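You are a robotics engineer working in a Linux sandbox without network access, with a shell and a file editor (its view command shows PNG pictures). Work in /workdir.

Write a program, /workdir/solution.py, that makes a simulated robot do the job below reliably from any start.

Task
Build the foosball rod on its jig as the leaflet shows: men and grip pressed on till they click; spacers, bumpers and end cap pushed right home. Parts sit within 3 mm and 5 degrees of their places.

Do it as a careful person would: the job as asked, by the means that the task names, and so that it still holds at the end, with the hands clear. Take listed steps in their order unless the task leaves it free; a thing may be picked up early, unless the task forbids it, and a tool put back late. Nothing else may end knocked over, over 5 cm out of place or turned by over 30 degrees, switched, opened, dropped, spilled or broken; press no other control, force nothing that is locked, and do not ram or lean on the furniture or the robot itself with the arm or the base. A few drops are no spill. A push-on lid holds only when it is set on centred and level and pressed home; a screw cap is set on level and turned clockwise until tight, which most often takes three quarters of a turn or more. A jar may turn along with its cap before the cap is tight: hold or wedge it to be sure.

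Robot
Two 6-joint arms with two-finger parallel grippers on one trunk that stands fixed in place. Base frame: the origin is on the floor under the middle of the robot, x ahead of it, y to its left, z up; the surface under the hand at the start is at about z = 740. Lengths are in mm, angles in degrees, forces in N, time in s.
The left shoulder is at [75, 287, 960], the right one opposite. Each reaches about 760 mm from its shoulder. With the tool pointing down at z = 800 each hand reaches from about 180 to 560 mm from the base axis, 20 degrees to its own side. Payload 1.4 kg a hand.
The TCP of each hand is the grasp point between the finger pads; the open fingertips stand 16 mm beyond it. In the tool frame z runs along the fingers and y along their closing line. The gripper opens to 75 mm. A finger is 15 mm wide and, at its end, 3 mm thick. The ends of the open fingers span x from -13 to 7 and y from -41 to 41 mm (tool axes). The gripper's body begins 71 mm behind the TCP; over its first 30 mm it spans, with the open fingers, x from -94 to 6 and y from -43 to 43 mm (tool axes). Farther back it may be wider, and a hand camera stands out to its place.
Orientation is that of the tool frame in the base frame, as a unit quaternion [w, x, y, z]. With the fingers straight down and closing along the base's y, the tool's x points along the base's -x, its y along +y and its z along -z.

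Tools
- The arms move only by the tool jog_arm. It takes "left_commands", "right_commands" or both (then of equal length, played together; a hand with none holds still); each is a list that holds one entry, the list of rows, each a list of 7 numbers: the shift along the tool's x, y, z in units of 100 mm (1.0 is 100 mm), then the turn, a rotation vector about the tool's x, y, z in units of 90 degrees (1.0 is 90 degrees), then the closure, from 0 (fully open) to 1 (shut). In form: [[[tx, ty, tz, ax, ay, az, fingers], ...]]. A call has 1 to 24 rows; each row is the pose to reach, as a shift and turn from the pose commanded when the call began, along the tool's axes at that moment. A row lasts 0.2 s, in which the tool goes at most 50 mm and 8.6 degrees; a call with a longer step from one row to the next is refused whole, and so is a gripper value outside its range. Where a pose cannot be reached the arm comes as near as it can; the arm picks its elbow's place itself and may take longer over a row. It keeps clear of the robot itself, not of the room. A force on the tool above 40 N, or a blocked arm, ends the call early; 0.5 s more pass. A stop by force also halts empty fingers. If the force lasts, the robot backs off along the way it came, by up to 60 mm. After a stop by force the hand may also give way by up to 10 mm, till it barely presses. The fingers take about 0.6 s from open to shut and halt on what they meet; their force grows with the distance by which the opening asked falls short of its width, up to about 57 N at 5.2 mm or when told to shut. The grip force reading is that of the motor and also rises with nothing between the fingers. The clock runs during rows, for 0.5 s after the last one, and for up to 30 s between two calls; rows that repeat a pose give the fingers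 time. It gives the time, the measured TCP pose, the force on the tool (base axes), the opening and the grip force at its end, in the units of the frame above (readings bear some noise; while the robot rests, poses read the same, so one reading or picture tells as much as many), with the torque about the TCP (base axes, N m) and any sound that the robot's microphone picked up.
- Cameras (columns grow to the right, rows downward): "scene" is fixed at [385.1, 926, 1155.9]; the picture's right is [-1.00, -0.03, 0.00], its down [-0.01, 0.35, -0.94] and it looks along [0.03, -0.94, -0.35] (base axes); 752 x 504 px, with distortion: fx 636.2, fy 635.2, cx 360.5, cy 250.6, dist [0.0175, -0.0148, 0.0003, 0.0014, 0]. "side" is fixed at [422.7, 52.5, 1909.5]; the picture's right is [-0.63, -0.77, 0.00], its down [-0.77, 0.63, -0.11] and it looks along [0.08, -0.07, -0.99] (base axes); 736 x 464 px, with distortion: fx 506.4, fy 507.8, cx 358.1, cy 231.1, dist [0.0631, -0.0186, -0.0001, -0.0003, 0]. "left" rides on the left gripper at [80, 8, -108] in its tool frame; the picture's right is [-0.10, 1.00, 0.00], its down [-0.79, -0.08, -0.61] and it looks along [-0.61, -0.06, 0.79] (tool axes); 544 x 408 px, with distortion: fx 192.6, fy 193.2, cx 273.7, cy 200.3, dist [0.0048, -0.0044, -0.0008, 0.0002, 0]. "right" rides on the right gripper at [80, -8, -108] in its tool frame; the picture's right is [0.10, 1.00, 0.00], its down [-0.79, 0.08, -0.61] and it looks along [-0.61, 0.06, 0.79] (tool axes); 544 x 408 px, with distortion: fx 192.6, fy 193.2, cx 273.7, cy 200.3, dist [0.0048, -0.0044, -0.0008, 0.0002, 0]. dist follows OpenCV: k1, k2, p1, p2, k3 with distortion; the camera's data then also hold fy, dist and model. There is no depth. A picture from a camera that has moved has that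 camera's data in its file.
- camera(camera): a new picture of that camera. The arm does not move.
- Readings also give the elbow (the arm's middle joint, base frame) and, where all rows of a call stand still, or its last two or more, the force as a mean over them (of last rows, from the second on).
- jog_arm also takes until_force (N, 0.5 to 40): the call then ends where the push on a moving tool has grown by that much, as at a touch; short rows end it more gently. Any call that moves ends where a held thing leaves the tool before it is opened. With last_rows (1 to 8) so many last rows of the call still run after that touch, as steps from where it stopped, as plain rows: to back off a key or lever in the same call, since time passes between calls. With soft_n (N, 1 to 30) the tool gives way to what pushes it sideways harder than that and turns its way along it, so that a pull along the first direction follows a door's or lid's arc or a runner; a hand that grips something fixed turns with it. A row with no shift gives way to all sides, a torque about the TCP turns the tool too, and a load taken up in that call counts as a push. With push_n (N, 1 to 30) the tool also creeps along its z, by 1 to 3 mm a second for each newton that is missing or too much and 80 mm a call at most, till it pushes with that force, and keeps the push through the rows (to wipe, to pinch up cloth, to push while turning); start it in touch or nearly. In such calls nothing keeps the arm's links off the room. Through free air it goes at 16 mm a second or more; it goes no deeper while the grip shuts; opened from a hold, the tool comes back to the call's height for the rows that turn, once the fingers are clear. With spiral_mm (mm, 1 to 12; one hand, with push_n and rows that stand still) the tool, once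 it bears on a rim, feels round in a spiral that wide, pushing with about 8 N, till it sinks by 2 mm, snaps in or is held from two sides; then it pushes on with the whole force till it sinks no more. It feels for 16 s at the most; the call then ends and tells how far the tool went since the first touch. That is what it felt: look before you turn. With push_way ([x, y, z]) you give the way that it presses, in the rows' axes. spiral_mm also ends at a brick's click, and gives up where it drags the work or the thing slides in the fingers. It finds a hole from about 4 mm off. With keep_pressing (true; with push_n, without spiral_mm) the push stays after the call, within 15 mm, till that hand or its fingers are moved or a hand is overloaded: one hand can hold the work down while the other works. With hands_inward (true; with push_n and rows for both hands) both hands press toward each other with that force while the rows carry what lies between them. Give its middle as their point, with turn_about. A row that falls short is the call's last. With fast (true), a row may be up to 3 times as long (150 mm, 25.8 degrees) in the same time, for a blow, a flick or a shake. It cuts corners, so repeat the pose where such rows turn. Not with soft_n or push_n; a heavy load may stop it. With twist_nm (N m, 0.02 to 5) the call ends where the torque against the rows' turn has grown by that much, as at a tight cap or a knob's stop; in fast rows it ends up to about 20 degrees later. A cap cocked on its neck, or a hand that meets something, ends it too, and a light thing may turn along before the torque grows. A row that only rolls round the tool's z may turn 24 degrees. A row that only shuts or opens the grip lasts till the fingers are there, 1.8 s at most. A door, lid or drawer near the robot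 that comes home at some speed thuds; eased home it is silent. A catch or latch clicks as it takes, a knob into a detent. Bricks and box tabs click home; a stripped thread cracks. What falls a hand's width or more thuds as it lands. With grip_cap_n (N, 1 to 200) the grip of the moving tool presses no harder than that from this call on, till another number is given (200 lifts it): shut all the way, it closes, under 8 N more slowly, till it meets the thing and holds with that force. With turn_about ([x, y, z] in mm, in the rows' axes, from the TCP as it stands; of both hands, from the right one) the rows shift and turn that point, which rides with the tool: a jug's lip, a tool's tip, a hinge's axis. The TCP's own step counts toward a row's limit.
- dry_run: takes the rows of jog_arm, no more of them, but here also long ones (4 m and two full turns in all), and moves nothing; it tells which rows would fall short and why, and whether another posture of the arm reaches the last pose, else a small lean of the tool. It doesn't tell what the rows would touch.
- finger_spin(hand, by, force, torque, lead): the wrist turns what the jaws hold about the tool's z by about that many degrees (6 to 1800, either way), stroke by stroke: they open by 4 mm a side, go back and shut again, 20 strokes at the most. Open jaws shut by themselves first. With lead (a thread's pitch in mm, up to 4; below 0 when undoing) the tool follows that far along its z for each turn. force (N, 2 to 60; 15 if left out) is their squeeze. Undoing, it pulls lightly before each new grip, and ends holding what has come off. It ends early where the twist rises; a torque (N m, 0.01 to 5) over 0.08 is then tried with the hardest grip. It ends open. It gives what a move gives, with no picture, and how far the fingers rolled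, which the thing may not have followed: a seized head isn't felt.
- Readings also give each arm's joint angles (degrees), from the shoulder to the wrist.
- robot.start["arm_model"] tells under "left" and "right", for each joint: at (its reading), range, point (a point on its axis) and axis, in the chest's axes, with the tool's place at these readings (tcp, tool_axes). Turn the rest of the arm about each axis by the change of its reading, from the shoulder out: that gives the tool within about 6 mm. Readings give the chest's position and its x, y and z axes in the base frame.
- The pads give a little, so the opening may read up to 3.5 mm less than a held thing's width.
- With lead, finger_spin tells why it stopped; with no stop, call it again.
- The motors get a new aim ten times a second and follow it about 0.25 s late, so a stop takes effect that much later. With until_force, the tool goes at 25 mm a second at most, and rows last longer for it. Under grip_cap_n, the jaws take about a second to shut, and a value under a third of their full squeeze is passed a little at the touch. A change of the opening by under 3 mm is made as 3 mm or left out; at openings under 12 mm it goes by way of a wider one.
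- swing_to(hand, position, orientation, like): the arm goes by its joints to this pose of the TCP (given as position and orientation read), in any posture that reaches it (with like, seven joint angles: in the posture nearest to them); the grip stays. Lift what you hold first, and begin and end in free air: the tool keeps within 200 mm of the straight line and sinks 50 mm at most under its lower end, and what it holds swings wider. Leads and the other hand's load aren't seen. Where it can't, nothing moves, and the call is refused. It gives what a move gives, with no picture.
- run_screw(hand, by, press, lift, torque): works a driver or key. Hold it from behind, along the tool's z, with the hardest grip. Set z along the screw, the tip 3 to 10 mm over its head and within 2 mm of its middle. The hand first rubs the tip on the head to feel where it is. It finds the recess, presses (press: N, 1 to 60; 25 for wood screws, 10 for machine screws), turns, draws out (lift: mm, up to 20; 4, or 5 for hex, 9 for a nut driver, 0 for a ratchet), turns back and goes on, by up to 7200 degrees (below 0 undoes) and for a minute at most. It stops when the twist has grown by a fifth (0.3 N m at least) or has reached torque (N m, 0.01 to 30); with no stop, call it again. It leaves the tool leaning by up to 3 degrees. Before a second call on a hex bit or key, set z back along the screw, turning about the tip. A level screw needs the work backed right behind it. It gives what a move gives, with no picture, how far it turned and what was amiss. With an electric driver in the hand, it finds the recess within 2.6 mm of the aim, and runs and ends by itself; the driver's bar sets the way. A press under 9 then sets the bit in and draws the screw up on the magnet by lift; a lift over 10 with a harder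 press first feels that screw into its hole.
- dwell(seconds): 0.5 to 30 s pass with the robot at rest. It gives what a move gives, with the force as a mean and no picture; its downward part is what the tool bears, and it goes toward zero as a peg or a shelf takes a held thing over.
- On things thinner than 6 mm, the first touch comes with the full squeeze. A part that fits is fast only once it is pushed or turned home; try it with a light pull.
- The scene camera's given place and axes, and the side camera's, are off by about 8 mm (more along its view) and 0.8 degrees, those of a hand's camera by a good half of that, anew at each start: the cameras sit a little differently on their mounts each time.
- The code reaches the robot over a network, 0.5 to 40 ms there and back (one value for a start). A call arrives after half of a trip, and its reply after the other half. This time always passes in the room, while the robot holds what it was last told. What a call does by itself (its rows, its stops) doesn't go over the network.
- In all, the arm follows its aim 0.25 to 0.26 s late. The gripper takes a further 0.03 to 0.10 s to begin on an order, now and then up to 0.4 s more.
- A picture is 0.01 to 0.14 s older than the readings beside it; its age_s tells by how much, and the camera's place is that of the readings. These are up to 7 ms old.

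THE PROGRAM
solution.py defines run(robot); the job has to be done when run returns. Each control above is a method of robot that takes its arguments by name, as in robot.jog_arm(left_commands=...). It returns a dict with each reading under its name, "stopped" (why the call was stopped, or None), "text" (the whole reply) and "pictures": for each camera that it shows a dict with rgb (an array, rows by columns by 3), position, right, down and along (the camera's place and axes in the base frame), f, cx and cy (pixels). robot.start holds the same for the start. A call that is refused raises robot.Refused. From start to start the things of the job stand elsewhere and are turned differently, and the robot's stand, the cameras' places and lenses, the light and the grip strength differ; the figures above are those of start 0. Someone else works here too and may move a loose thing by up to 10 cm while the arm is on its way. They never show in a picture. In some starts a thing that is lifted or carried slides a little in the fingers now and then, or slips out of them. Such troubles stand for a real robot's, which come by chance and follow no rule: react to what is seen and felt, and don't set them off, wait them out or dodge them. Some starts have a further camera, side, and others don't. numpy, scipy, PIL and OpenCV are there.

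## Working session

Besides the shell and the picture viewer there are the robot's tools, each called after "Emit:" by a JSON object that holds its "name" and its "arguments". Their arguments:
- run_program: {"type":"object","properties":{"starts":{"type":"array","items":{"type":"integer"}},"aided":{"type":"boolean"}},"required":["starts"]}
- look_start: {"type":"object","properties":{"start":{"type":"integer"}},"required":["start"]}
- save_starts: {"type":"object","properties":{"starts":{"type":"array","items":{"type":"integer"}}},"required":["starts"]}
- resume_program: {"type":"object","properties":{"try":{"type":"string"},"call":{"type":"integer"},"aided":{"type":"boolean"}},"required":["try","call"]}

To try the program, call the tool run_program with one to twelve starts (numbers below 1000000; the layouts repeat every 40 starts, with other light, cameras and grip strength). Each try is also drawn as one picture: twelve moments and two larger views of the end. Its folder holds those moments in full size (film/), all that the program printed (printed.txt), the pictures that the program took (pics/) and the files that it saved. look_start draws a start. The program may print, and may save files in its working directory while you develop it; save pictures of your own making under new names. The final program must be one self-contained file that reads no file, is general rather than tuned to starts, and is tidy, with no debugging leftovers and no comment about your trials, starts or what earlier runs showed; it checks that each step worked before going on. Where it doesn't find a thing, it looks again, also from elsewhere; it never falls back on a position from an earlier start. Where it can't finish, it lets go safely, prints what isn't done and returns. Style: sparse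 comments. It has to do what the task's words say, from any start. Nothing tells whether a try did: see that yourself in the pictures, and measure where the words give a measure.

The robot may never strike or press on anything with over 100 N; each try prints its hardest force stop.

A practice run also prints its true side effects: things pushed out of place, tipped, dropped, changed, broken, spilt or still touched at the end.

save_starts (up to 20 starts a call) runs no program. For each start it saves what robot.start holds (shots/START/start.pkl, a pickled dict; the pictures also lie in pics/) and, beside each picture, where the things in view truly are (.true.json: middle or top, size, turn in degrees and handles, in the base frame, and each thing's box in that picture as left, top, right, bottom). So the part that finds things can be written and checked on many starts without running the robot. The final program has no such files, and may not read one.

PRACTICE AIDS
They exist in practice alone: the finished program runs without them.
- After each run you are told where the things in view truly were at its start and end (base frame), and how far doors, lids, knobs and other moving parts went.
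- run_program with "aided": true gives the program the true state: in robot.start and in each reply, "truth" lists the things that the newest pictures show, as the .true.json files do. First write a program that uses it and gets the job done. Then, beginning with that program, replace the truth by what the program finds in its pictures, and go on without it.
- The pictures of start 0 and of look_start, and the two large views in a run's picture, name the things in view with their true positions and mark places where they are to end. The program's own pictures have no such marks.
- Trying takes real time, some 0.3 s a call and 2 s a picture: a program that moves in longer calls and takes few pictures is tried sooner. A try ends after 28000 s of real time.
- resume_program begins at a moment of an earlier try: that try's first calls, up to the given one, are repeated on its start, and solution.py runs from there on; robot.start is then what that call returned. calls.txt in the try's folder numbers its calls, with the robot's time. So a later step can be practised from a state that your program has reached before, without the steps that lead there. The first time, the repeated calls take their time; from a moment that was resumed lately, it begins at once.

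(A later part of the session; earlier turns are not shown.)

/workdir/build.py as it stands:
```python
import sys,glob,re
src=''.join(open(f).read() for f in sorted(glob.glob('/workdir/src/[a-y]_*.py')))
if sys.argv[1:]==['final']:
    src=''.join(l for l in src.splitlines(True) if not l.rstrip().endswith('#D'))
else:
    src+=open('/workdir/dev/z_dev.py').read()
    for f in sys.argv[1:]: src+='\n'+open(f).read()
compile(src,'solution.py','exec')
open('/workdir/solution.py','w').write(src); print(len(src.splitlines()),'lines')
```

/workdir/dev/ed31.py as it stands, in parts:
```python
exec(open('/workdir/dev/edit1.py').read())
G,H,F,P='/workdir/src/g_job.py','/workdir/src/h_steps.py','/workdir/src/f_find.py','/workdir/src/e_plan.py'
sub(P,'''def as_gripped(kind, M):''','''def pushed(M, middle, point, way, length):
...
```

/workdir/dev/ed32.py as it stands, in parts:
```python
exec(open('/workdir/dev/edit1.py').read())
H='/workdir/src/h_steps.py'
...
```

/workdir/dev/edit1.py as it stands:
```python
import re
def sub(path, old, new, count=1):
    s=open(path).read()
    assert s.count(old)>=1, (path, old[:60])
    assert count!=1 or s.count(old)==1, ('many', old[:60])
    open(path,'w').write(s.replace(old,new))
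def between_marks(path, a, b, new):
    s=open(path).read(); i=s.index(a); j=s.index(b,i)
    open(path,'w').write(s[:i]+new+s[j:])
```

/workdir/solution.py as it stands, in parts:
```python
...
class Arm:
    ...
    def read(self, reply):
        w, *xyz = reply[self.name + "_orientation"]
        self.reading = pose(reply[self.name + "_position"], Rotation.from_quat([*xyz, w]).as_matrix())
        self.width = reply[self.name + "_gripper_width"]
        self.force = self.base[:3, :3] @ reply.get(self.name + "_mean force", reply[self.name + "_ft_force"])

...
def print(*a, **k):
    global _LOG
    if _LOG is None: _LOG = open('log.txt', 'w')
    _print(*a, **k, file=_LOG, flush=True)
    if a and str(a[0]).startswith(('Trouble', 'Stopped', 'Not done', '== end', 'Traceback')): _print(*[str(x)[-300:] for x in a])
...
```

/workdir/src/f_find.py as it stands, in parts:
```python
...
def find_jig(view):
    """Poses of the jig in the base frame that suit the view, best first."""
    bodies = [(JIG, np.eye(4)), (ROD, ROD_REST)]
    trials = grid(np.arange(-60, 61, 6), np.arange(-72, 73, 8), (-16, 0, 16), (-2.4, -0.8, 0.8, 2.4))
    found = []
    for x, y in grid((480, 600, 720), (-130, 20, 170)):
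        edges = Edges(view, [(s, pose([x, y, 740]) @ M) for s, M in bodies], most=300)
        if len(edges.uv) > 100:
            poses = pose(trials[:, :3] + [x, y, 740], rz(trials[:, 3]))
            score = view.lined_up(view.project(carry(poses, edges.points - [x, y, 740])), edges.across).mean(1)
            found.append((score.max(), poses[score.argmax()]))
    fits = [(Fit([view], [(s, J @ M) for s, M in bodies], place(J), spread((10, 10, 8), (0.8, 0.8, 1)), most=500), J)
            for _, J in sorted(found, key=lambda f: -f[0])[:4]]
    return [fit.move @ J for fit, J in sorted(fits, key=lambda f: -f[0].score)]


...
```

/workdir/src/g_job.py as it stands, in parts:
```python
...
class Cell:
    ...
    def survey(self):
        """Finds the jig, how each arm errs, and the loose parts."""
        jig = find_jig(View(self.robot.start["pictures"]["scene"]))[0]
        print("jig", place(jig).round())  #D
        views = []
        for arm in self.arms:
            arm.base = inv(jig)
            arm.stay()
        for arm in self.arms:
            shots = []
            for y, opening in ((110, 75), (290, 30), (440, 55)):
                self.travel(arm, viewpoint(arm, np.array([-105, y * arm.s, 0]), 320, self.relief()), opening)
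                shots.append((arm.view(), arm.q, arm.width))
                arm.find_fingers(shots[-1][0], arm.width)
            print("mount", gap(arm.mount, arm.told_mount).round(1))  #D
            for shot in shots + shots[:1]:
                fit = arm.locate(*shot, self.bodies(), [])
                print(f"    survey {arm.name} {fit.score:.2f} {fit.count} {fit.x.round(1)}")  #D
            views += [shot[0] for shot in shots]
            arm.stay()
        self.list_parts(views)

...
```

View /workdir/v/a.png

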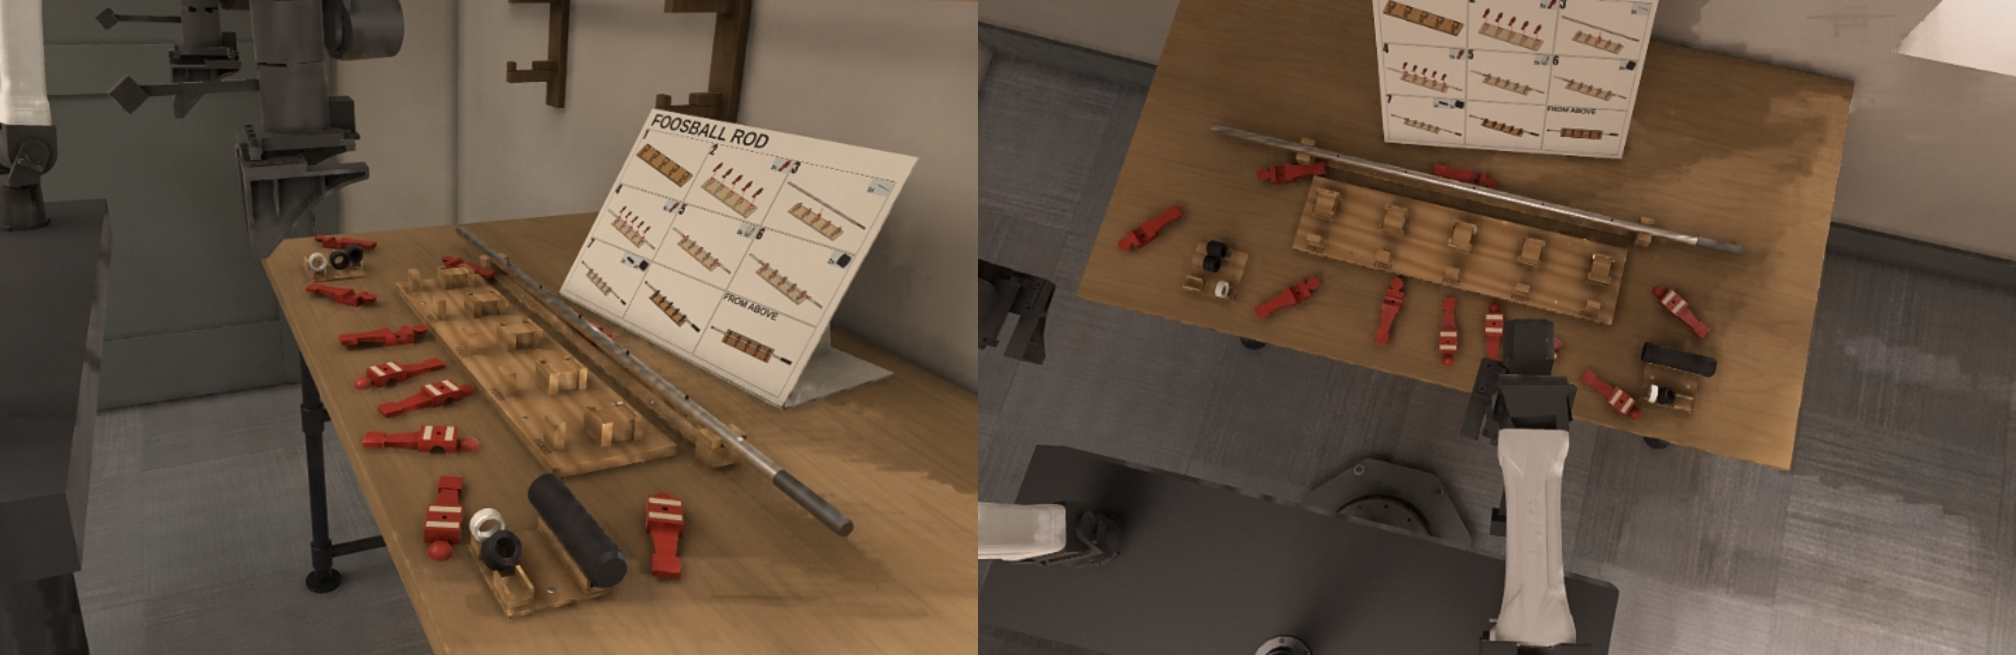

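```bash
cd /workdir; cat src/b_vision.py
```

```text
# ---------------------------------------------------------------- shapes and their edges

TABLE, WOOD, RED, WHITE, BLACK, STEEL, FINGER = range(7)
CONTRASTS = (BLACK, FINGER), (WHITE,), (RED,), (STEEL,)
SWELL = np.array([0.4, 0.4, 0.3, 1.0])  # pixels by which blur and sheen may shift such edges


def box(x0, x1, y0, y1, z0, z1):
    return grid((x0, x1), (y0, y1), (z0, z1))


def circle(r, z, n=24):
    a = np.arange(n) * 360 / n
    return np.c_[r * cos(a), r * sin(a), np.full(n, float(z))]


def cylinder(r, z0, z1, n=24):
    return np.r_[circle(r, z0, n), circle(r, z1, n)]


class Shape:
    """Convex parts as (corners, material) and flat marks as (corners, normal, material)."""

    def __init__(self, parts, marks=(), step=1.5):
        corners, edges, self.planes = [], [], []
        count = 0
        for points, _ in parts:
            hull = ConvexHull(points)
            n = hull.equations[:, :3]
            self.planes.append(hull.equations[np.unique(np.round(hull.equations, 3) + 0.0, axis=0, return_index=True)[1]])
            for i, (simplex, others) in enumerate(zip(hull.simplices, hull.neighbors)):
                for k, j in enumerate(others):
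                    if j > i and n[i] @ n[j] < 0.9995:
                        edges.append((*(np.delete(simplex, k) + count), *n[i], *n[j], -1))
            corners.append(points)
            count += len(points)
        for points, normal, material in marks:
            edges += [(count + i, count + (i + 1) % len(points), *normal, *normal, material) for i in range(len(points))]
            corners.append(points)
            count += len(points)
        self.parts, self.material = zip(*parts)
        self.corners = np.vstack(corners)
        self.middles = np.array([(p.min(0) + p.max(0)) / 2 for p in self.parts])
        self.radii = np.array([norm(p - c, axis=1).max() for p, c in zip(self.parts, self.middles)])
        self.hull = self.corners[ConvexHull(self.corners).vertices]
        edges = np.array(edges)
        a, b = self.corners[edges[:, :2].T.astype(int)]
        pieces = np.ceil(norm(b - a, axis=1) / step).astype(int)
        which = np.repeat(np.arange(len(edges)), pieces)
        share = np.concatenate([(np.arange(k) + 0.5) / k for k in pieces])[:, None]
        self.points, self.tangents = a[which] + share * (b - a)[which], unit(b - a)[which]
        self.lengths = (norm(b - a, axis=1) / pieces)[which]
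        self.n1, self.n2, self.mark = edges[which, 2:5], edges[which, 5:8], edges[which, 8].astype(int)
        self.smooth = ((self.n1 * self.n2).sum(1) > 0.86) & (self.mark < 0)
        self.lot = np.arange(len(which)) * 0.618034 % 1


def cast(bodies, eye, rays):
    """Distance, material and normal of the first hit of each unit ray on (shape, pose) bodies."""
    best, material, normal = np.full(len(rays), np.inf), np.zeros(len(rays), int), np.tile(EZ, (len(rays), 1))
    for shape, M in bodies:
        start, local = (eye - place(M)) @ M[:3, :3], rays @ M[:3, :3]
        to = shape.middles - start
        near = (to ** 2).sum(1) - np.maximum(local @ to.T, 0) ** 2 < shape.radii ** 2
        for k in np.flatnonzero(near.any(0)):
            i, planes = np.flatnonzero(near[:, k]), shape.planes[k]
            slope = local[i] @ planes[:, :3].T + 1e-12
            t = -(planes[:, :3] @ start + planes[:, 3]) / slope
            entries = np.where(slope < 0, t, -np.inf)
            entry = entries.max(1)
            hit = (entry > 0) & (entry < np.where(slope > 0, t, np.inf).min(1)) & (entry < best[i])
            i = i[hit]
            best[i], material[i], normal[i] = entry[hit], shape.material[k], planes[entries[hit].argmax(1), :3] @ M[:3, :3].T
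    return best, material, normal


class View:
    """A picture with its lens, the camera's pose, the bodies in its way and the channels in which edges are sought."""

    def __init__(self, picture):
        self.rgb = picture["rgb"]
        self.f = np.array([picture["f"], picture.get("fy", picture["f"])])
        self.c = np.array([picture["cx"], picture["cy"]])
        self.dist = np.asarray(picture.get("dist", np.zeros(5)), float)
        u, _, v = np.linalg.svd(np.array([picture["right"], picture["down"], picture["along"]]).T)
        self.pose = pose(picture["position"], u @ v)
        self.size = np.array(self.rgb.shape[1::-1])
        self.hand = []
        r, g, b = np.moveaxis(cv2.GaussianBlur(self.rgb.astype(np.float32), (0, 0), 0.6), 2, 0)
        self.light = (r + g + b) / 3
        level = np.percentile(self.light, 70)
        self.bright = np.log(self.light + 0.6 * level)
        self.red = (r - 1.6 * g + 0.6 * b) / (r + 0.15 * level)
        self.warm = (r - b) / (self.light + 0.4 * level)
        self.blue = np.log(b + 0.6 * level)
        gx, gy = (cv2.Sobel(self.bright, cv2.CV_32F, *d) / 8 for d in ((1, 0), (0, 1)))
        self.grain = [cv2.GaussianBlur(c / (gx * gx + gy * gy + 0.02 ** 2), (0, 0), 1.5) for c in (gx * gx - gy * gy, 2 * gx * gy)]

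    @property
    def eye(self):
        return place(self.pose)

    def free(self):
        """1 at the pixels that the hand doesn't hide."""
        return 1 - cv2.dilate(self.outline(self.hand), np.ones((5, 5))).astype(np.float32)

    def project(self, points):
        p = (points - self.eye) @ self.pose[:3, :3]
        z = np.maximum(p[..., 2], 1e-3)
        x, y = np.clip(p[..., 0] / z, -2.5, 2.5), np.clip(p[..., 1] / z, -2.5, 2.5)
        k1, k2, p1, p2, k3 = self.dist
        s = np.minimum(x * x + y * y, 1.1 * ((self.size / self.f / 2) ** 2).sum())
        radial = 1 + s * (k1 + s * (k2 + s * k3))
        return np.stack([x * radial + 2 * p1 * x * y + p2 * (s + 2 * x * x),
                         y * radial + 2 * p2 * x * y + p1 * (s + 2 * y * y)], -1) * self.f + self.c

    def rays(self, pixels):
        K = np.array([[self.f[0], 0, self.c[0]], [0, self.f[1], self.c[1]], [0, 0, 1]])
        xy = cv2.undistortPoints(np.asarray(pixels, float).reshape(-1, 1, 2), K, self.dist)[:, 0]
        return unit(np.c_[xy, np.ones(len(xy))]) @ self.pose[:3, :3].T

    def on_plane(self, pixels, z):
        d = self.rays(pixels)
        return self.eye + d * ((z - self.eye[2]) / np.minimum(d[:, 2], -1e-3))[:, None]

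    def inside(self, pixels, margin=2):
        return ((pixels > margin) & (pixels < self.size - 1 - margin)).all(-1)

    def sample(self, channel, pixels):
        count = pixels.size // 2
        rows = np.resize(pixels.astype(np.float32), (count // 1024 + 1, 1024, 2))
        values = cv2.remap(channel, rows, None, cv2.INTER_LINEAR, borderMode=cv2.BORDER_REPLICATE)
        return values.ravel()[:count].reshape(pixels.shape[:-1])

    def lined_up(self, pixels, across):
        """From -1 to 1, how well the picture's lines at those pixels have the given normals."""
        u, v = np.moveaxis(across, -1, 0)
        a, b = (self.sample(channel, pixels) for channel in self.grain)
        return (a * (u * u - v * v) + b * 2 * u * v) * self.inside(pixels)

    def outline(self, bodies):
        """The pixels that the bodies cover."""
        mask = np.zeros(self.rgb.shape[:2], np.uint8)
        for shape, M in bodies:
            for part in shape.parts:
                points = carry(M, part)
                if ((points - self.eye) @ self.pose[:3, 2]).min() > 1:
                    cv2.fillConvexPoly(mask, cv2.convexHull(np.round(self.project(points) * 8).astype(np.int32)), 1, shift=3)
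        return mask


class Edges:
    """The visible edge points of some bodies, with the material on either side of each."""

    def __init__(self, view, bodies, others=(), spacing=2.5, most=900):
        eye, found = view.eye, []
        for shape, M in bodies:
            to_eye = carry(inv(M), eye) - shape.points
            a, b = (shape.n1 * to_eye).sum(1) > 0, (shape.n2 * to_eye).sum(1) > 0
            i = np.flatnonzero(np.where(shape.smooth, a != b, a | b))
            p = carry(M, shape.points[i])
            uv = view.project(p)
            along = view.project(p + 0.2 * shape.tangents[i] @ M[:3, :3].T) - uv
            size = norm(along, axis=1) * 5 * shape.lengths[i]
            keep = view.inside(uv) & ((p - eye) @ view.pose[:3, 2] > 15)
            found.append(np.c_[p, uv, unit(along), shape.lot[i] / (size + 1e-9), shape.mark[i]][keep])
        found = np.vstack(found)
        found = found[found[:, 7] < 1 / spacing]
        found = found[np.argsort(found[:, 7])[:most * 4]]
        everything = [*bodies, *others, *view.hand]
        depth = norm(found[:, :3] - eye, axis=1)
        found = found[cast(everything, eye, unit(found[:, :3] - eye))[0] > depth - 0.35][:int(most * 1.5)]
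        uv, across, mark = found[:, 3:5], found[:, [6, 5]] * [1, -1], found[:, 8].astype(int)
        sides, keep = np.zeros((len(found), 2), int), np.zeros(len(found), bool)
        if len(found):
            (t0, m0, n0), (t1, m1, n1) = (cast(everything, eye, view.rays(uv + s * across)) for s in (-0.8, 0.8))
            jump = np.abs(np.minimum(t0, 1e4) - np.minimum(t1, 1e4)) > 0.06 * norm(found[:, :3] - eye, axis=1)
            # Marks run anticlockwise round their normal, which tells the side they lie on.
            sides = np.c_[m0, np.where(mark >= 0, mark, m1)]
            keep = (m0 != m1) | ((n0 * n1).sum(1) < 0.85) | jump | (mark >= 0)
            keep &= ~np.isin(sides, (BLACK, FINGER)).all(1)
        keep &= np.cumsum(keep) <= most
        self.view, self.points, self.uv, self.across, self.sides = view, found[keep, :3], uv[keep], across[keep], sides[keep]

    def slopes(self, centre):
        """Pixels that each point moves across its edge per unit of twist about centre."""
        view = self.view
        p = carry(inv(view.pose), self.points)
        n = self.across * view.f
        g = np.c_[n, -(n * p[:, :2]).sum(1) / p[:, 2]] / p[:, 2:] @ view.pose[:3, :3].T
        return np.c_[g, np.radians(np.cross(self.points - centre, g))]

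    def swells(self):
        """Pixels that each point moves when the thing of each contrast looks a pixel fatter than it is."""
        side = np.stack([np.isin(self.sides, materials).astype(int) @ [1, -1] for materials in CONTRASTS], 1)
        return side * (np.cumsum(side != 0, 1) == 1)

    def strengths(self, offsets):
        """How much like its edge the picture is at each of the half-pixel offsets across it."""
        view = self.view
        t = np.r_[offsets[0] - 0.5, offsets, offsets[-1] + 0.5]
        pixels = self.uv[:, None] + t[:, None] * self.across[:, None]
        along = self.across[:, None, ::-1] * [1, -1]

        def rise(channel, rows):
            v = sum(view.sample(channel, pixels[rows] + k * along[rows]) for k in (-1, 0, 1)) / 3
            return v[:, 2:] - v[:, :-2]

        out = np.zeros((len(pixels), len(offsets)), np.float32)
        sides = self.swells()
        for side, channel, scale in zip(sides.T, (view.bright, view.blue, view.red, view.warm), (0.07, -0.1, -0.05, 0.06)):
            rows = side != 0
            if rows.any():
                out[rows] = np.maximum(rise(channel, rows) * side[rows, None] / scale, 0)
        rows = ~sides.any(1)
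        if rows.any():
            out[rows] = np.abs(rise(view.bright, rows)) / 0.035
        return out * view.inside(pixels[:, 1:-1], 0)


def peaks(edges, reach=4):
    """Offsets and weights of the edge-like peaks across each point, of no weight where there is none."""
    t = np.arange(-reach - 0.5, reach + 1, 0.5)
    s = np.vstack([e.strengths(t) for e in edges])
    a, b, c = s[:, :-2], s[:, 1:-1], s[:, 2:]
    top = (b > a) & (b >= c) & (b > 0.2)
    return t[1:-1] + 0.25 * (a - c) / np.minimum(a - 2 * b + c, -1e-6) * top, top * b ** 2 / (1 + b ** 1.5)


def search(edges, J, cov, rng):
    """The twist within the prior that lays most edge points on edges, by narrowing random trials."""
    some = rng.permutation(len(J))[:400]
    root = np.linalg.cholesky(cov + 1e-8 * np.eye(6))
    J = (J[some] @ root).astype(np.float32)
    wide = np.percentile(norm(J, axis=1), 80)
    if wide < 0.7:
        return np.zeros(6)
    reach = min(np.ceil(3 * wide) + 2, 70)
    t = np.arange(-reach, reach + 0.5, 0.5)
    s = np.vstack([e.strengths(t) for e in edges])[some] ** 2
    s = s / (1 + s)
    s = s - ndimage.uniform_filter1d(s, 31, axis=1, mode="nearest") * 0.7
    rows = np.arange(len(s)) * len(t)
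    trials, scale = rng.standard_normal((4000, 6)) * 1.2, 1.0
    for _ in range(9):
        scale *= 0.6
        blur = max(1.0, wide * scale * 0.6)
        smooth = ndimage.gaussian_filter1d(s, blur, axis=1, mode="constant").ravel() * blur ** 0.5
        at = np.clip((trials.astype(np.float32) @ J.T - t[0]) * 2 + 0.5, 0, len(t) - 1).astype(np.int32)
        best = trials[np.argsort(0.4 * (trials ** 2).sum(1) - smooth[at + rows].sum(1))[:40]]
        if wide * scale < 0.3:
            break
        a, b, c = best[rng.integers(40, size=(3, 1200))]
        trials = np.r_[best, a + (b - c) * 0.5 + rng.standard_normal((1200, 6)) * scale * 0.3]
    return root @ best[0]


class Fit:
    """Moves bodies as one, within a prior on their twist about centre, till their edges match the views."""

    def __init__(self, views, bodies, centre, cov, others=(), riders=(), most=900, seek=True):
        rng = np.random.default_rng(0)
        prior = np.linalg.inv(cov + 1e-8 * np.eye(6))
        x, swell, info, left = np.zeros(6), np.zeros(4), prior, cov
        for stage in range(0 if seek else 2, 4):
            M = twist(x, centre)
            edges = [Edges(view, [(s, M @ P) for s, P in bodies], [*others, *((s, M @ P) for s, P in riders)], most=most)
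                     for view in views]
            J = np.vstack([e.slopes(centre + x[:3]) for e in edges])
            self.count, self.score = len(J), 0.0
            if self.count < 12:
                break
            if stage < 2:
                x = x + search(edges, J, left, rng)
                left = np.linalg.inv(prior + J.T @ J / len(J) / 2.5 ** 2)
                continue
            offsets, weights = peaks(edges)
            J, d = np.c_[J, np.vstack([e.swells() for e in edges])], np.r_[np.zeros(6), swell]
            for sigma in (1.5, 1.2, 0.9, 0.7) if stage == 2 else (0.8, 0.6, 0.6):
                w = weights * np.exp(-0.5 * ((offsets - (J @ d)[:, None]) / sigma) ** 2)
                aim, w = (w * offsets).sum(1) / (w.sum(1) + 1e-9), w.sum(1) / (w.sum(1) + 0.35)
                # Neighbouring points err together, so many of them count for few.
                k = w / (0.8 ** 2 + 0.002 * len(w))
                info = block_diag(prior, np.diag(SWELL ** -2)) + J.T @ (J * k[:, None])
                d = np.linalg.solve(info, J.T @ (k * aim) - np.r_[prior @ x, np.zeros(4)])
            x, swell, self.score = x + d[:6], d[6:], w.mean()
        self.x, self.move, self.cov = x, twist(x, centre), np.linalg.inv(info)[:6, :6]
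        self.swell = swell  #D
        self.surprise = float(np.sqrt(x @ prior @ x))


def best_fit(views, bodies, centre, cov, others=(), most=500):
    """The better of a fit close to where the bodies are thought to be and one after a search."""
    return max((Fit(views, bodies, centre, cov * share, others, most=most) for share in (0.25, 1)), key=lambda fit: fit.score)
```

```bash
cd /workdir; sed -n 60,350p src/f_find.py
```

```text
        tan, light = (c * (cv2.blur(woody, (61, 61)) + 0.02) / (cv2.blur(c * woody, (61, 61)) + 0.02) for c in (tan, light))
        view.masks = {RED: np.clip((red - 0.08) / 0.14, 0, 1) * np.clip((r - g - 0.08) / 0.08, 0, 1),
                      WHITE: np.clip((0.6 - tan / np.maximum(light, 1)) / 0.25, 0, 1) * np.clip((light - 0.8) / 0.2, 0, 1),
                      BLACK: np.clip((0.46 - tan) / 0.24, 0, 1) * np.clip((0.95 - light) / 0.2, 0, 1)}
    return view.masks


def evidence(view, material, others):
    """For each pixel, 1 where it has that colour, -1 where it hasn't and 0 where that tells nothing."""
    mask = colours(view)[material]
    table = np.zeros(mask.shape, np.uint8)
    rim = np.r_[grid(np.linspace(TABLE_EDGE, 150, 30), (-595, 595), [0]), grid((TABLE_EDGE, 150), np.linspace(-595, 595, 60), [0])]
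    cv2.fillConvexPoly(table, cv2.convexHull(view.project(rim).astype(np.int32)), 1)
    alike = [(shape, M) for shape, M in others if material in shape.material or shape is ROD
             or (material == WHITE and shape is SHAPES["striped"])]
    telling = view.free * table * (1 - cv2.dilate(view.outline(alike), np.ones((2, 2))))
    if material == WHITE:
        size = int(30 * view.f[0] / view.eye[2])
        glare = cv2.blur(mask * telling, (2 * size,) * 2) / (cv2.blur(telling, (2 * size,) * 2) + 0.1) > 0.33
        telling = telling * (1 - cv2.dilate(glare.astype(np.uint8), np.ones((size, size))))
    return (2 * mask - 1) * telling


def best_views(views, points, count=2):
    """The views that show most of the points, and largest."""
    def worth(view):
        uv = view.project(points)
        return (view.inside(uv) * view.sample(view.free, uv)).mean() ** 2 / norm(view.eye - points.mean(0))
    return sorted(views, key=worth, reverse=True)[:count]


def plan_form(yaw):
    """A shell's outline about its middle, on a 2.5 mm grid."""
    form = np.zeros((57, 57), np.uint8)
    for part in SHAPES["plain"].parts:
        corners = carry(rz(yaw), part - MIDDLES["plain"])[:, :2] / 2.5 + 28
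        cv2.fillConvexPoly(form, cv2.convexHull(np.round(corners * 8).astype(np.int32)), 1, shift=3)
    return form.astype(np.float32)


FORMS = [plan_form(yaw) for yaw in range(0, 360, 6)]


def shell_matches(views, others, z):
    """Where a shell's outline at height z covers red that the bodies don't account for: match, middle and yaw, best first."""
    xs, ys = np.arange(-300, 170, 2.5), np.arange(-680, 680, 2.5)
    points = np.stack([*np.meshgrid(xs, ys), np.full((len(ys), len(xs)), z)], -1)
    total, weight = 0, 1e-4
    for view in views:
        sign = evidence(view, RED, others)
        sign = np.maximum(sign, np.minimum(2 * colours(view)[WHITE] - 1, cv2.dilate(sign, np.ones((9, 9)))) * (sign != 0))
        uv, far = view.project(points), norm(points - view.eye, axis=-1)
        value = view.sample(sign, uv) * view.inside(uv) * (view.eye[2] / far) ** 4 * (300 / far) ** 2
        total, weight = total + np.maximum(value, 0), weight + np.abs(value)
    red = (total / weight).astype(np.float32)
    scores = np.array([cv2.filter2D(red, -1, (1.6 * f - 0.6 * cv2.dilate(f, np.ones((7, 7)))) / f.sum(), borderType=0) for f in FORMS])
    matches = []
    while scores.max() > 0.3 and len(matches) < 12:
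        k, j, i = np.unravel_index(scores.argmax(), scores.shape)
        matches.append((scores.max(), points[j, i], 6 * k))
        rows = slice(max(j - 60, 0), j + 60)
        taken = np.zeros_like(red)
        taken[j, i] = 1
        taken = cv2.filter2D(taken[rows], -1, FORMS[k][::-1, ::-1].copy(), borderType=0)
        for form, score in zip(FORMS, scores):
            score[rows] -= 2 * cv2.filter2D(taken, -1, form / form.sum(), borderType=0)
    return matches


def match_shell(kinds, rolls, point, yaw, slack, views, others):
    """The shell, of those kinds and rolled by one of those angles, that best fits the views near a match."""
    best, options = best_views(views, point + box(-40, 40, -40, 40, 0, 1), 3 if len(rolls) > 1 else 2), []
    for kind, roll, end in itertools.product(sorted(set(kinds)), rolls, (0, 180)):
        thing = Thing(kind, pose(point, rz(yaw + end) @ rx(roll)) @ pose(-MIDDLES[kind]))
        fit = Fit(best, [thing.body], point, spread(*slack, rz(yaw)), others, most=200)
        thing.pose = fit.move @ thing.pose
        sunk = max(-2.5 - carry(thing.pose, thing.shape.hull)[:, 2].min(), 0)
        thing.score = fit.score * min(fit.count / 120, 1) - 0.06 * (roll != 0) - 0.03 * sunk
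        options.append(thing)
    print("   shell", point, yaw, *(f"{t.score:.2f}" for t in options))  #D
    return max(options, key=lambda t: t.score)


def find_shells(kinds, views, others):
    """Shells of the wanted kinds: first those that lie flat on the table, then any at other heights and slants."""
    kinds, found = [kind for kind in kinds if kind in MIDDLES], []

    def bodies():
        return [*others, *(t.body for t in found)]

    for _, point, yaw in shell_matches(views, others, 7) if kinds else []:
        thing = kinds and match_shell(kinds, [0], point, yaw, ((4, 4, 1), (1, 1, 4)), views, bodies())
        if thing and thing.score > 0.53:
            found.append(thing)
            kinds.remove(thing.kind)
    while kinds:
        matches = sorted((m for z in (7, 19, 34, 52) for m in shell_matches(views, bodies(), z)[:2]), key=lambda m: -m[0])
        options = [match_shell(kinds, (0, 180, 90, -90), point, yaw, ((5, 4, 5), (12, 9, 5)), views, bodies())
                   for _, point, yaw in matches[:3]]
        thing = max(options, key=lambda t: t.score, default=None)
        if thing is None or thing.score < 0.33:
            break
        found.append(thing)
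        kinds.remove(thing.kind)
    return found


def laid_flat(kind, M):
    """The pose in which a shell that is let go at M, with its lower end on the table, comes to lie."""
    end = np.array([FOOT if M[2, 0] > 0 else HEAD, 0, MIDDLES[kind][2]])
    return pose([*carry(M, end)[:2], 7], rz(angle(*M[:2, 0]))) @ pose(-end)


def along(centre, axis):
    """The pose of a tube with that middle and axis, its y level."""
    y = unit(np.cross(EZ + [1e-6, 0, 0], axis))
    return pose(centre, np.stack([np.cross(y, axis), y, axis], -1))


def ribbing(view, poses):
    """Square mm of a bumper, at each pose, on which the picture's lines run round its axis as its ribs and bore do."""
    rings = (12.8, -4.5, 0), (12.8, 0, 0), (12.8, 4.5, 0), (8.5, -10, -1), (8.5, 10, 1)
    points = np.vstack([circle(r, z, 16) for r, z, _ in rings])
    normals = np.vstack([circle(1 - abs(face), face, 16) for _, _, face in rings])
    uv, ahead = (view.project(carry(poses @ rz(a), points)) for a in (0, 2))
    facing = (unit(carry(inv(poses), view.eye)[:, None] - points) * normals).sum(-1)
    return 18 * (np.clip(facing * 1.3 - 0.3, 0, 1) * view.lined_up(uv, unit(ahead - uv)[..., ::-1] * [1, -1])).sum(1)


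def match_tube(shape, views, signs, others, centre, scatter):
    """The pose near centre at which the tube's outline covers most of its colour and least else, and that area in square mm."""
    rng, size, samples = np.random.default_rng(0), np.hypot(shape.radius, shape.half), []
    for view, sign in zip(views, signs):
        far = norm(view.eye - centre)
        across = unit(np.cross(view.eye - centre, [EX, np.cross(view.eye - centre, EX)]))
        disc = rng.permutation(grid(*[np.linspace(-1, 1, 34)] * 2))
        points = centre + disc[norm(disc, axis=1) < 1] @ across * (size + 2 * scatter)
        uv, rays = view.project(points), unit(points - view.eye)
        value = view.sample(sign, uv) * view.inside(uv) * (cast(others, view.eye, rays)[0] > far - 4)
        samples.append((view.eye, rays[value != 0].astype(np.float32), value[value != 0] * ((size + 2 * scatter) * 2 / 33) ** 2))

    def score(trials):
        c, a = trials[:, :3].astype(np.float32), unit(trials[:, 3:]).astype(np.float32)
        lowest = c[:, 2] - shape.half * np.abs(a[:, 2]) - shape.radius * np.hypot(a[:, 0], a[:, 1])
        total = -10 * np.minimum(lowest, 0) ** 2
        for eye, rays, value in samples:
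            w = eye.astype(np.float32) - c
            s, slope = (w * a).sum(1, keepdims=True), a @ rays.T + 1e-7
            A, B, C = 1.00001 - slope ** 2, w @ rays.T - s * slope, (w * w).sum(1, keepdims=True) - s * s
            t0, t1 = (-shape.half - s) / slope, (shape.half - s) / slope
            nearest, first, last = (np.sqrt(np.abs((A * t + 2 * B) * t + C))
                                    for t in (np.clip(-B / A, np.minimum(t0, t1), np.maximum(t0, t1)), t0, t1))
            cover = np.clip(np.minimum(shape.radius - nearest, np.maximum(first, last) - shape.bore + 9 * (not shape.bore)) * 0.7 + 0.5, 0, 1)
            total = total + cover @ value / len(samples)
        if shape is SHAPES["bumper"]:
            total = total + sum(ribbing(view, along(c, a)) for view in views) / len(views)
        return total

    axes = unit(rng.standard_normal((400, 3)) * ([1, 1, 0.2] if shape.half > 20 else 1))
    trials = np.c_[centre + rng.standard_normal((400, 3)) * scatter * 0.6, axes]
    for k in range(7):
        best = trials[np.argsort(-score(trials))[:max(8, 30 - 5 * k)]]
        noise = rng.standard_normal((160, 6)) * np.r_[[scatter * 0.5] * 3, [3 / size] * 3] * 0.68 ** k
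        trials = np.r_[best, best[rng.integers(len(best), size=160)] + noise]
        trials[:, 3:] = unit(trials[:, 3:])
    return along(best[0, :3], best[0, 3:]), float(score(best[:1])[0])


def at_rest(kind, M):
    """The pose of a loose tube, set level or upright where it nearly is, and down on what bears it."""
    shape, (x, y, z), axis = SHAPES[kind], place(M), M[:3, 2]
    # On the open table there is nothing to lean on.
    lean, height = (25, 8) if x > -90 and abs(y) > 330 else (8, 4)
    axis = unit(axis * ([1, 1, 0] if abs(axis[2]) < sin(lean - 1) else EZ if abs(axis[2]) > cos(lean + 2) else 1))
    floor = 3.3 * (-198 < x < -110 and 350 < abs(y) < 440)
    levels = np.array([floor + shape.half * abs(axis[2]) + shape.radius * norm(axis[:2]), CRADLES[kind][2], z + height])
    k = np.abs(levels - z).argmin()
    a = np.cross(M[:3, 2], axis)
    return pose([x, y, levels[k] if k < 2 else z], turn(np.degrees(a)) @ M[:3, :3])


def mouth_first(shape, M, views, others):
    """The pose of a cap or grip, turned so that its z leaves the end that shows a dark bore."""
    vote = -(0.12 if M[2, 3] > 24 else 0.02) * np.sign(M[1, 3]) * M[1, 2]
    for end in (1, -1):
        total, weight = 0, 0.1
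        for view in views:
            bore, rim = (carry(M, circle(r, end * shape.half, 12)) for r in (4.5, shape.radius / 2 + 4))
            facing, far = end * unit(view.eye - bore.mean(0)) @ M[:3, 2], norm(bore - view.eye, axis=1)
            if (facing > 0.2 and view.inside(view.project(rim)).all()
                    and (cast([*others, *view.hand], view.eye, unit(bore - view.eye))[0] > far).all()):
                dark, light = (np.percentile(view.sample(view.light, view.project(points)), 30) + 3 for points in (bore, rim))
                w = (facing * 300 / far[0]) ** 2
                total, weight = total + w * np.clip(0.87 - dark / light, -0.15, 0.3), weight + w
        vote += end * total / weight
        print(f"      end {end * M[:3, 2].round(1)} {total / weight:.2f} {weight:.1f}")  #D
    return M if vote > 0 else M @ rx(180)


def explain(kinds, centre, views, others):
    """For each kind, how well such a tube near centre accounts for the views, and that tube."""
    best, options = best_views(views, centre + box(-20, 20, -20, 20, -10, 10), 3), {}
    signs = [evidence(view, SHAPES[kinds[0]].material[0], others) for view in best]
    for kind in set(kinds):
        shape = SHAPES[kind]
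        M, area = match_tube(shape, best, signs, others, centre, 18 if kind == "grip" else 6)
        if not shape.bore:
            M = mouth_first(shape, M, views, others)
        fit = Fit(best, [(shape, M)], place(M), spread(1.5, 5), others, most=300, seek=False)
        options[kind] = area * (0.7 + fit.score / 2), Thing(kind, at_rest(kind, fit.move @ M))
        print(f"   tube {centre} {kind} {place(fit.move @ M).round()} {(fit.move @ M)[:3, 2].round(2)} area {area:.0f} fit {fit.score:.2f} {fit.count}")  #D
    return options


def most_coloured(points, views, material, size, others):
    """The point round which the views show most of a colour that the bodies don't account for, or None."""
    votes, weight = 0, 2e-4
    for view in views:
        uv, far = view.project(points), norm(points - view.eye, axis=1)
        w = view.inside(uv) * view.sample(view.free, uv) * (view.eye[2] / far) ** 2 * (200 / far) ** 2
        blurred = cv2.GaussianBlur(np.maximum(evidence(view, material, others), 0), (0, 0), size * view.f[0] / view.eye[2])
        votes, weight = votes + w * view.sample(blurred, uv), weight + w + 0.01
    return points[(votes / weight).argmax()] if (votes / weight).max() > 0.08 else None


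def find_threaded(kind, s, views, others):
    """A tube of that kind on that side of the fitted rod, where its colour shows beside the steel; or None."""
    shape = SHAPES[kind]
    ys = np.arange(HOMES[kind] - shape.half - 3, ROD_END + 2 * shape.half)
    points, total, weight = place(on_rod(s, ys, 0)), 0, 0.1
    for view in views:
        sign, sight = evidence(view, shape.material[0], others), points - view.eye
        for side in (1, -1):
            uv = view.project(points + side * unit(np.cross(sight, EY)) * (shape.radius / 2 + 4.5))
            value = view.sample(sign, uv) * view.inside(uv) * (150 / norm(sight, axis=1)) ** 2
            total, weight = total + value, weight + np.abs(value)
    profile = ndimage.gaussian_filter1d(ndimage.uniform_filter1d(total / weight, int(2 * shape.half), mode="constant"), 2)
    M = on_rod(s, ys[profile.argmax()], 0)
    fit = Fit(best_views(views, carry(M, shape.hull)), [(shape, M)], place(M), spread((0.3, 2, 0.3), 0.5), others, most=300)
    print(f"   threaded {kind} {s} {ys[profile.argmax()]} {profile.max():.2f} fit {fit.score:.2f} {fit.x[1]:.1f}")  #D
    return Thing(kind, fit.move @ M) if fit.score + profile.max() / 4 > 0.2 else None


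def find_pins(views, M):
    """The shift along and the roll about its axis that put the pins of the rod at M on dark spots, and how well."""
    slides = np.arange(-40, 40.1, 0.5)
    slide, roll = grid(slides, np.arange(-90, 90, 3)).T
    poses, pins = M @ pose(np.outer(slide, EY)) @ ry(roll), grid([0], NESTS, (-8.7, 8.7))
    points, total, weight = carry(poses, pins), 0, 0.5
    for view in views:
        sight, uv = view.eye - points, view.project(points)
        facing = (unit(sight) * poses[:, None, :3, 2]).sum(-1) * pins[:, 2] > -2
        w = facing * view.inside(uv, 10) * view.sample(view.free, uv) * np.minimum(170 / norm(sight, axis=-1), 1) ** 3
        beside = np.minimum(*(view.sample(view.bright, view.project(points + d * M[:3, 1])) for d in (-6, 6)))
        total, weight = total + (w * np.tanh((beside - view.sample(view.bright, uv)) / 0.4)).sum(1), weight + w.sum(1)
    score = ndimage.gaussian_filter((total / weight).reshape(len(slides), -1), 1.5, mode=("nearest", "wrap")).ravel()
    return slide[score.argmax()], roll[score.argmax()], score.max()


def find_tubes(kinds, views, others, lenient):
    """Rings, cap and grip of the wanted kinds, wherever their colour isn't accounted for by the other bodies."""
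    def worth(blob):
        return max(area for area, _ in blob.values())

    def likeliest(blob):
        return max(blob.values(), key=lambda option: option[0])[1]

    found = []
    for group, size in ((["grip"], 16), (["spacer"], 5.5), (["bumper", "cap"], 5.5)):
        wanted, blobs, faint, bodies = [kind for kind in kinds if kind in group], [], [], [*others, *(t.body for t in found)]
        points = grid(np.arange(-240, 140, 4), np.arange(-580, 581, 4), (12, 26, 44))
        for _ in range(len(wanted) + 2):
            known = bodies + [likeliest(blob).body for blob in blobs]
            centre = most_coloured(points, views, TUBES[group[0]][2], size, known) if len(blobs) < len(wanted) else None
            if centre is None:
                break
            blob = explain(wanted, centre, views, known)
            (blobs if worth(blob) > 22 * size else faint).append(blob)
            points = points[norm((points - centre)[:, :2], axis=1) > 12]
        if lenient and len(blobs) < len(wanted):
            blobs += [blob for blob in sorted(faint, key=worth)[-1:] if worth(blob) > 12 * size]
        for k in [*range(len(blobs))] * 2:
            centre, rest = place(likeliest(blobs[k]).pose), [likeliest(blob) for blob in blobs if blob is not blobs[k]]
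            if any(norm(place(t.pose) - centre) < 45 for t in rest):
                blobs[k] = explain(wanted, centre, views, bodies + [t.body for t in rest])
        if blobs:
            table = np.array([[blob[kind][0] for kind in wanted] for blob in blobs])
            found += [blobs[i][wanted[j]][1] for i, j in zip(*linear_sum_assignment(-table))]
    return found
```

```bash
cd /workdir; cat > /tmp/e.py <<'E'
exec(open('/workdir/dev/edit1.py').read())
sub('src/f_find.py','"""Poses of the jig in the base frame that suit the view, best first."""','"""The jig\'s pose in the base frame."""')
sub('src/f_find.py','''    return [fit.move @ J for fit, J in sorted(fits, key=lambda f: -f[0].score)]''','''    fit, J = max(fits, key=lambda f: f[0].score)
    return fit.move @ J''')
sub('src/g_job.py','''["scene"]))[0]''','''["scene"]))''')
between_marks('src/b_vision.py','    def on_plane','    def inside','')
E
python3 /tmp/e.py; grep -n -B3 -A3 "def inside" src/b_vision.py; python3 build.py final; python3 - <<'E'
import ast,collections,re
s=open('/workdir/solution.py').read()
t=ast.parse(s)
words=collections.Counter(re.findall(r'[A-Za-z_]\w*',s))
for n in ast.walk(t):
    if isinstance(n,(ast.FunctionDef,ast.ClassDef)) and words[n.name]<2: print('unused',n.name)
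    if isinstance(n,ast.Attribute) and isinstance(n.ctx,ast.Store) and words[n.attr]<2: print('attr',n.attr)
    if isinstance(n,ast.FunctionDef):
        st={x.id for x in ast.walk(n) if isinstance(x,ast.Name) and isinstance(x.ctx,ast.Store)}|{a.arg for a in n.args.args}
        ld={x.id for x in ast.walk(n) if isinstance(x,ast.Name) and isinstance(x.ctx,ast.Load)}
        if st-ld-{'_','self'}: print(n.name,st-ld-{'_','self'})
for n in t.body:
    if isinstance(n,ast.Assign):
        for x in ast.walk(n):
            if isinstance(x,ast.Name) and isinstance(x.ctx,ast.Store) and words[x.id]<2: print('const',x.id)
print([ (i,len(l)) for i,l in enumerate(s.split('\n'),1) if len(l)>140])
E
grep -n "print" solution.py; python3 build.py
```

```text
122-        xy = cv2.undistortPoints(np.asarray(pixels, float).reshape(-1, 1, 2), K, self.dist)[:, 0]
123-        return unit(np.c_[xy, np.ones(len(xy))]) @ self.pose[:3, :3].T
124-
125:    def inside(self, pixels, margin=2):
126-        return ((pixels > margin) & (pixels < self.size - 1 - margin)).all(-1)
127-
128-    def sample(self, channel, pixels):
2169 lines
look {'fit'}
survey {'fit'}
const TABLE
[(516, 141), (1171, 142), (1618, 145)]
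2134:                print(f"Trouble with {self.undone()[0][0]}: {trouble}.")
2167:            print(f"Stopped: {trouble}.")
2169:        print("Not done:", ", ".join(name for name, _ in job.undone()))
2276 lines
```

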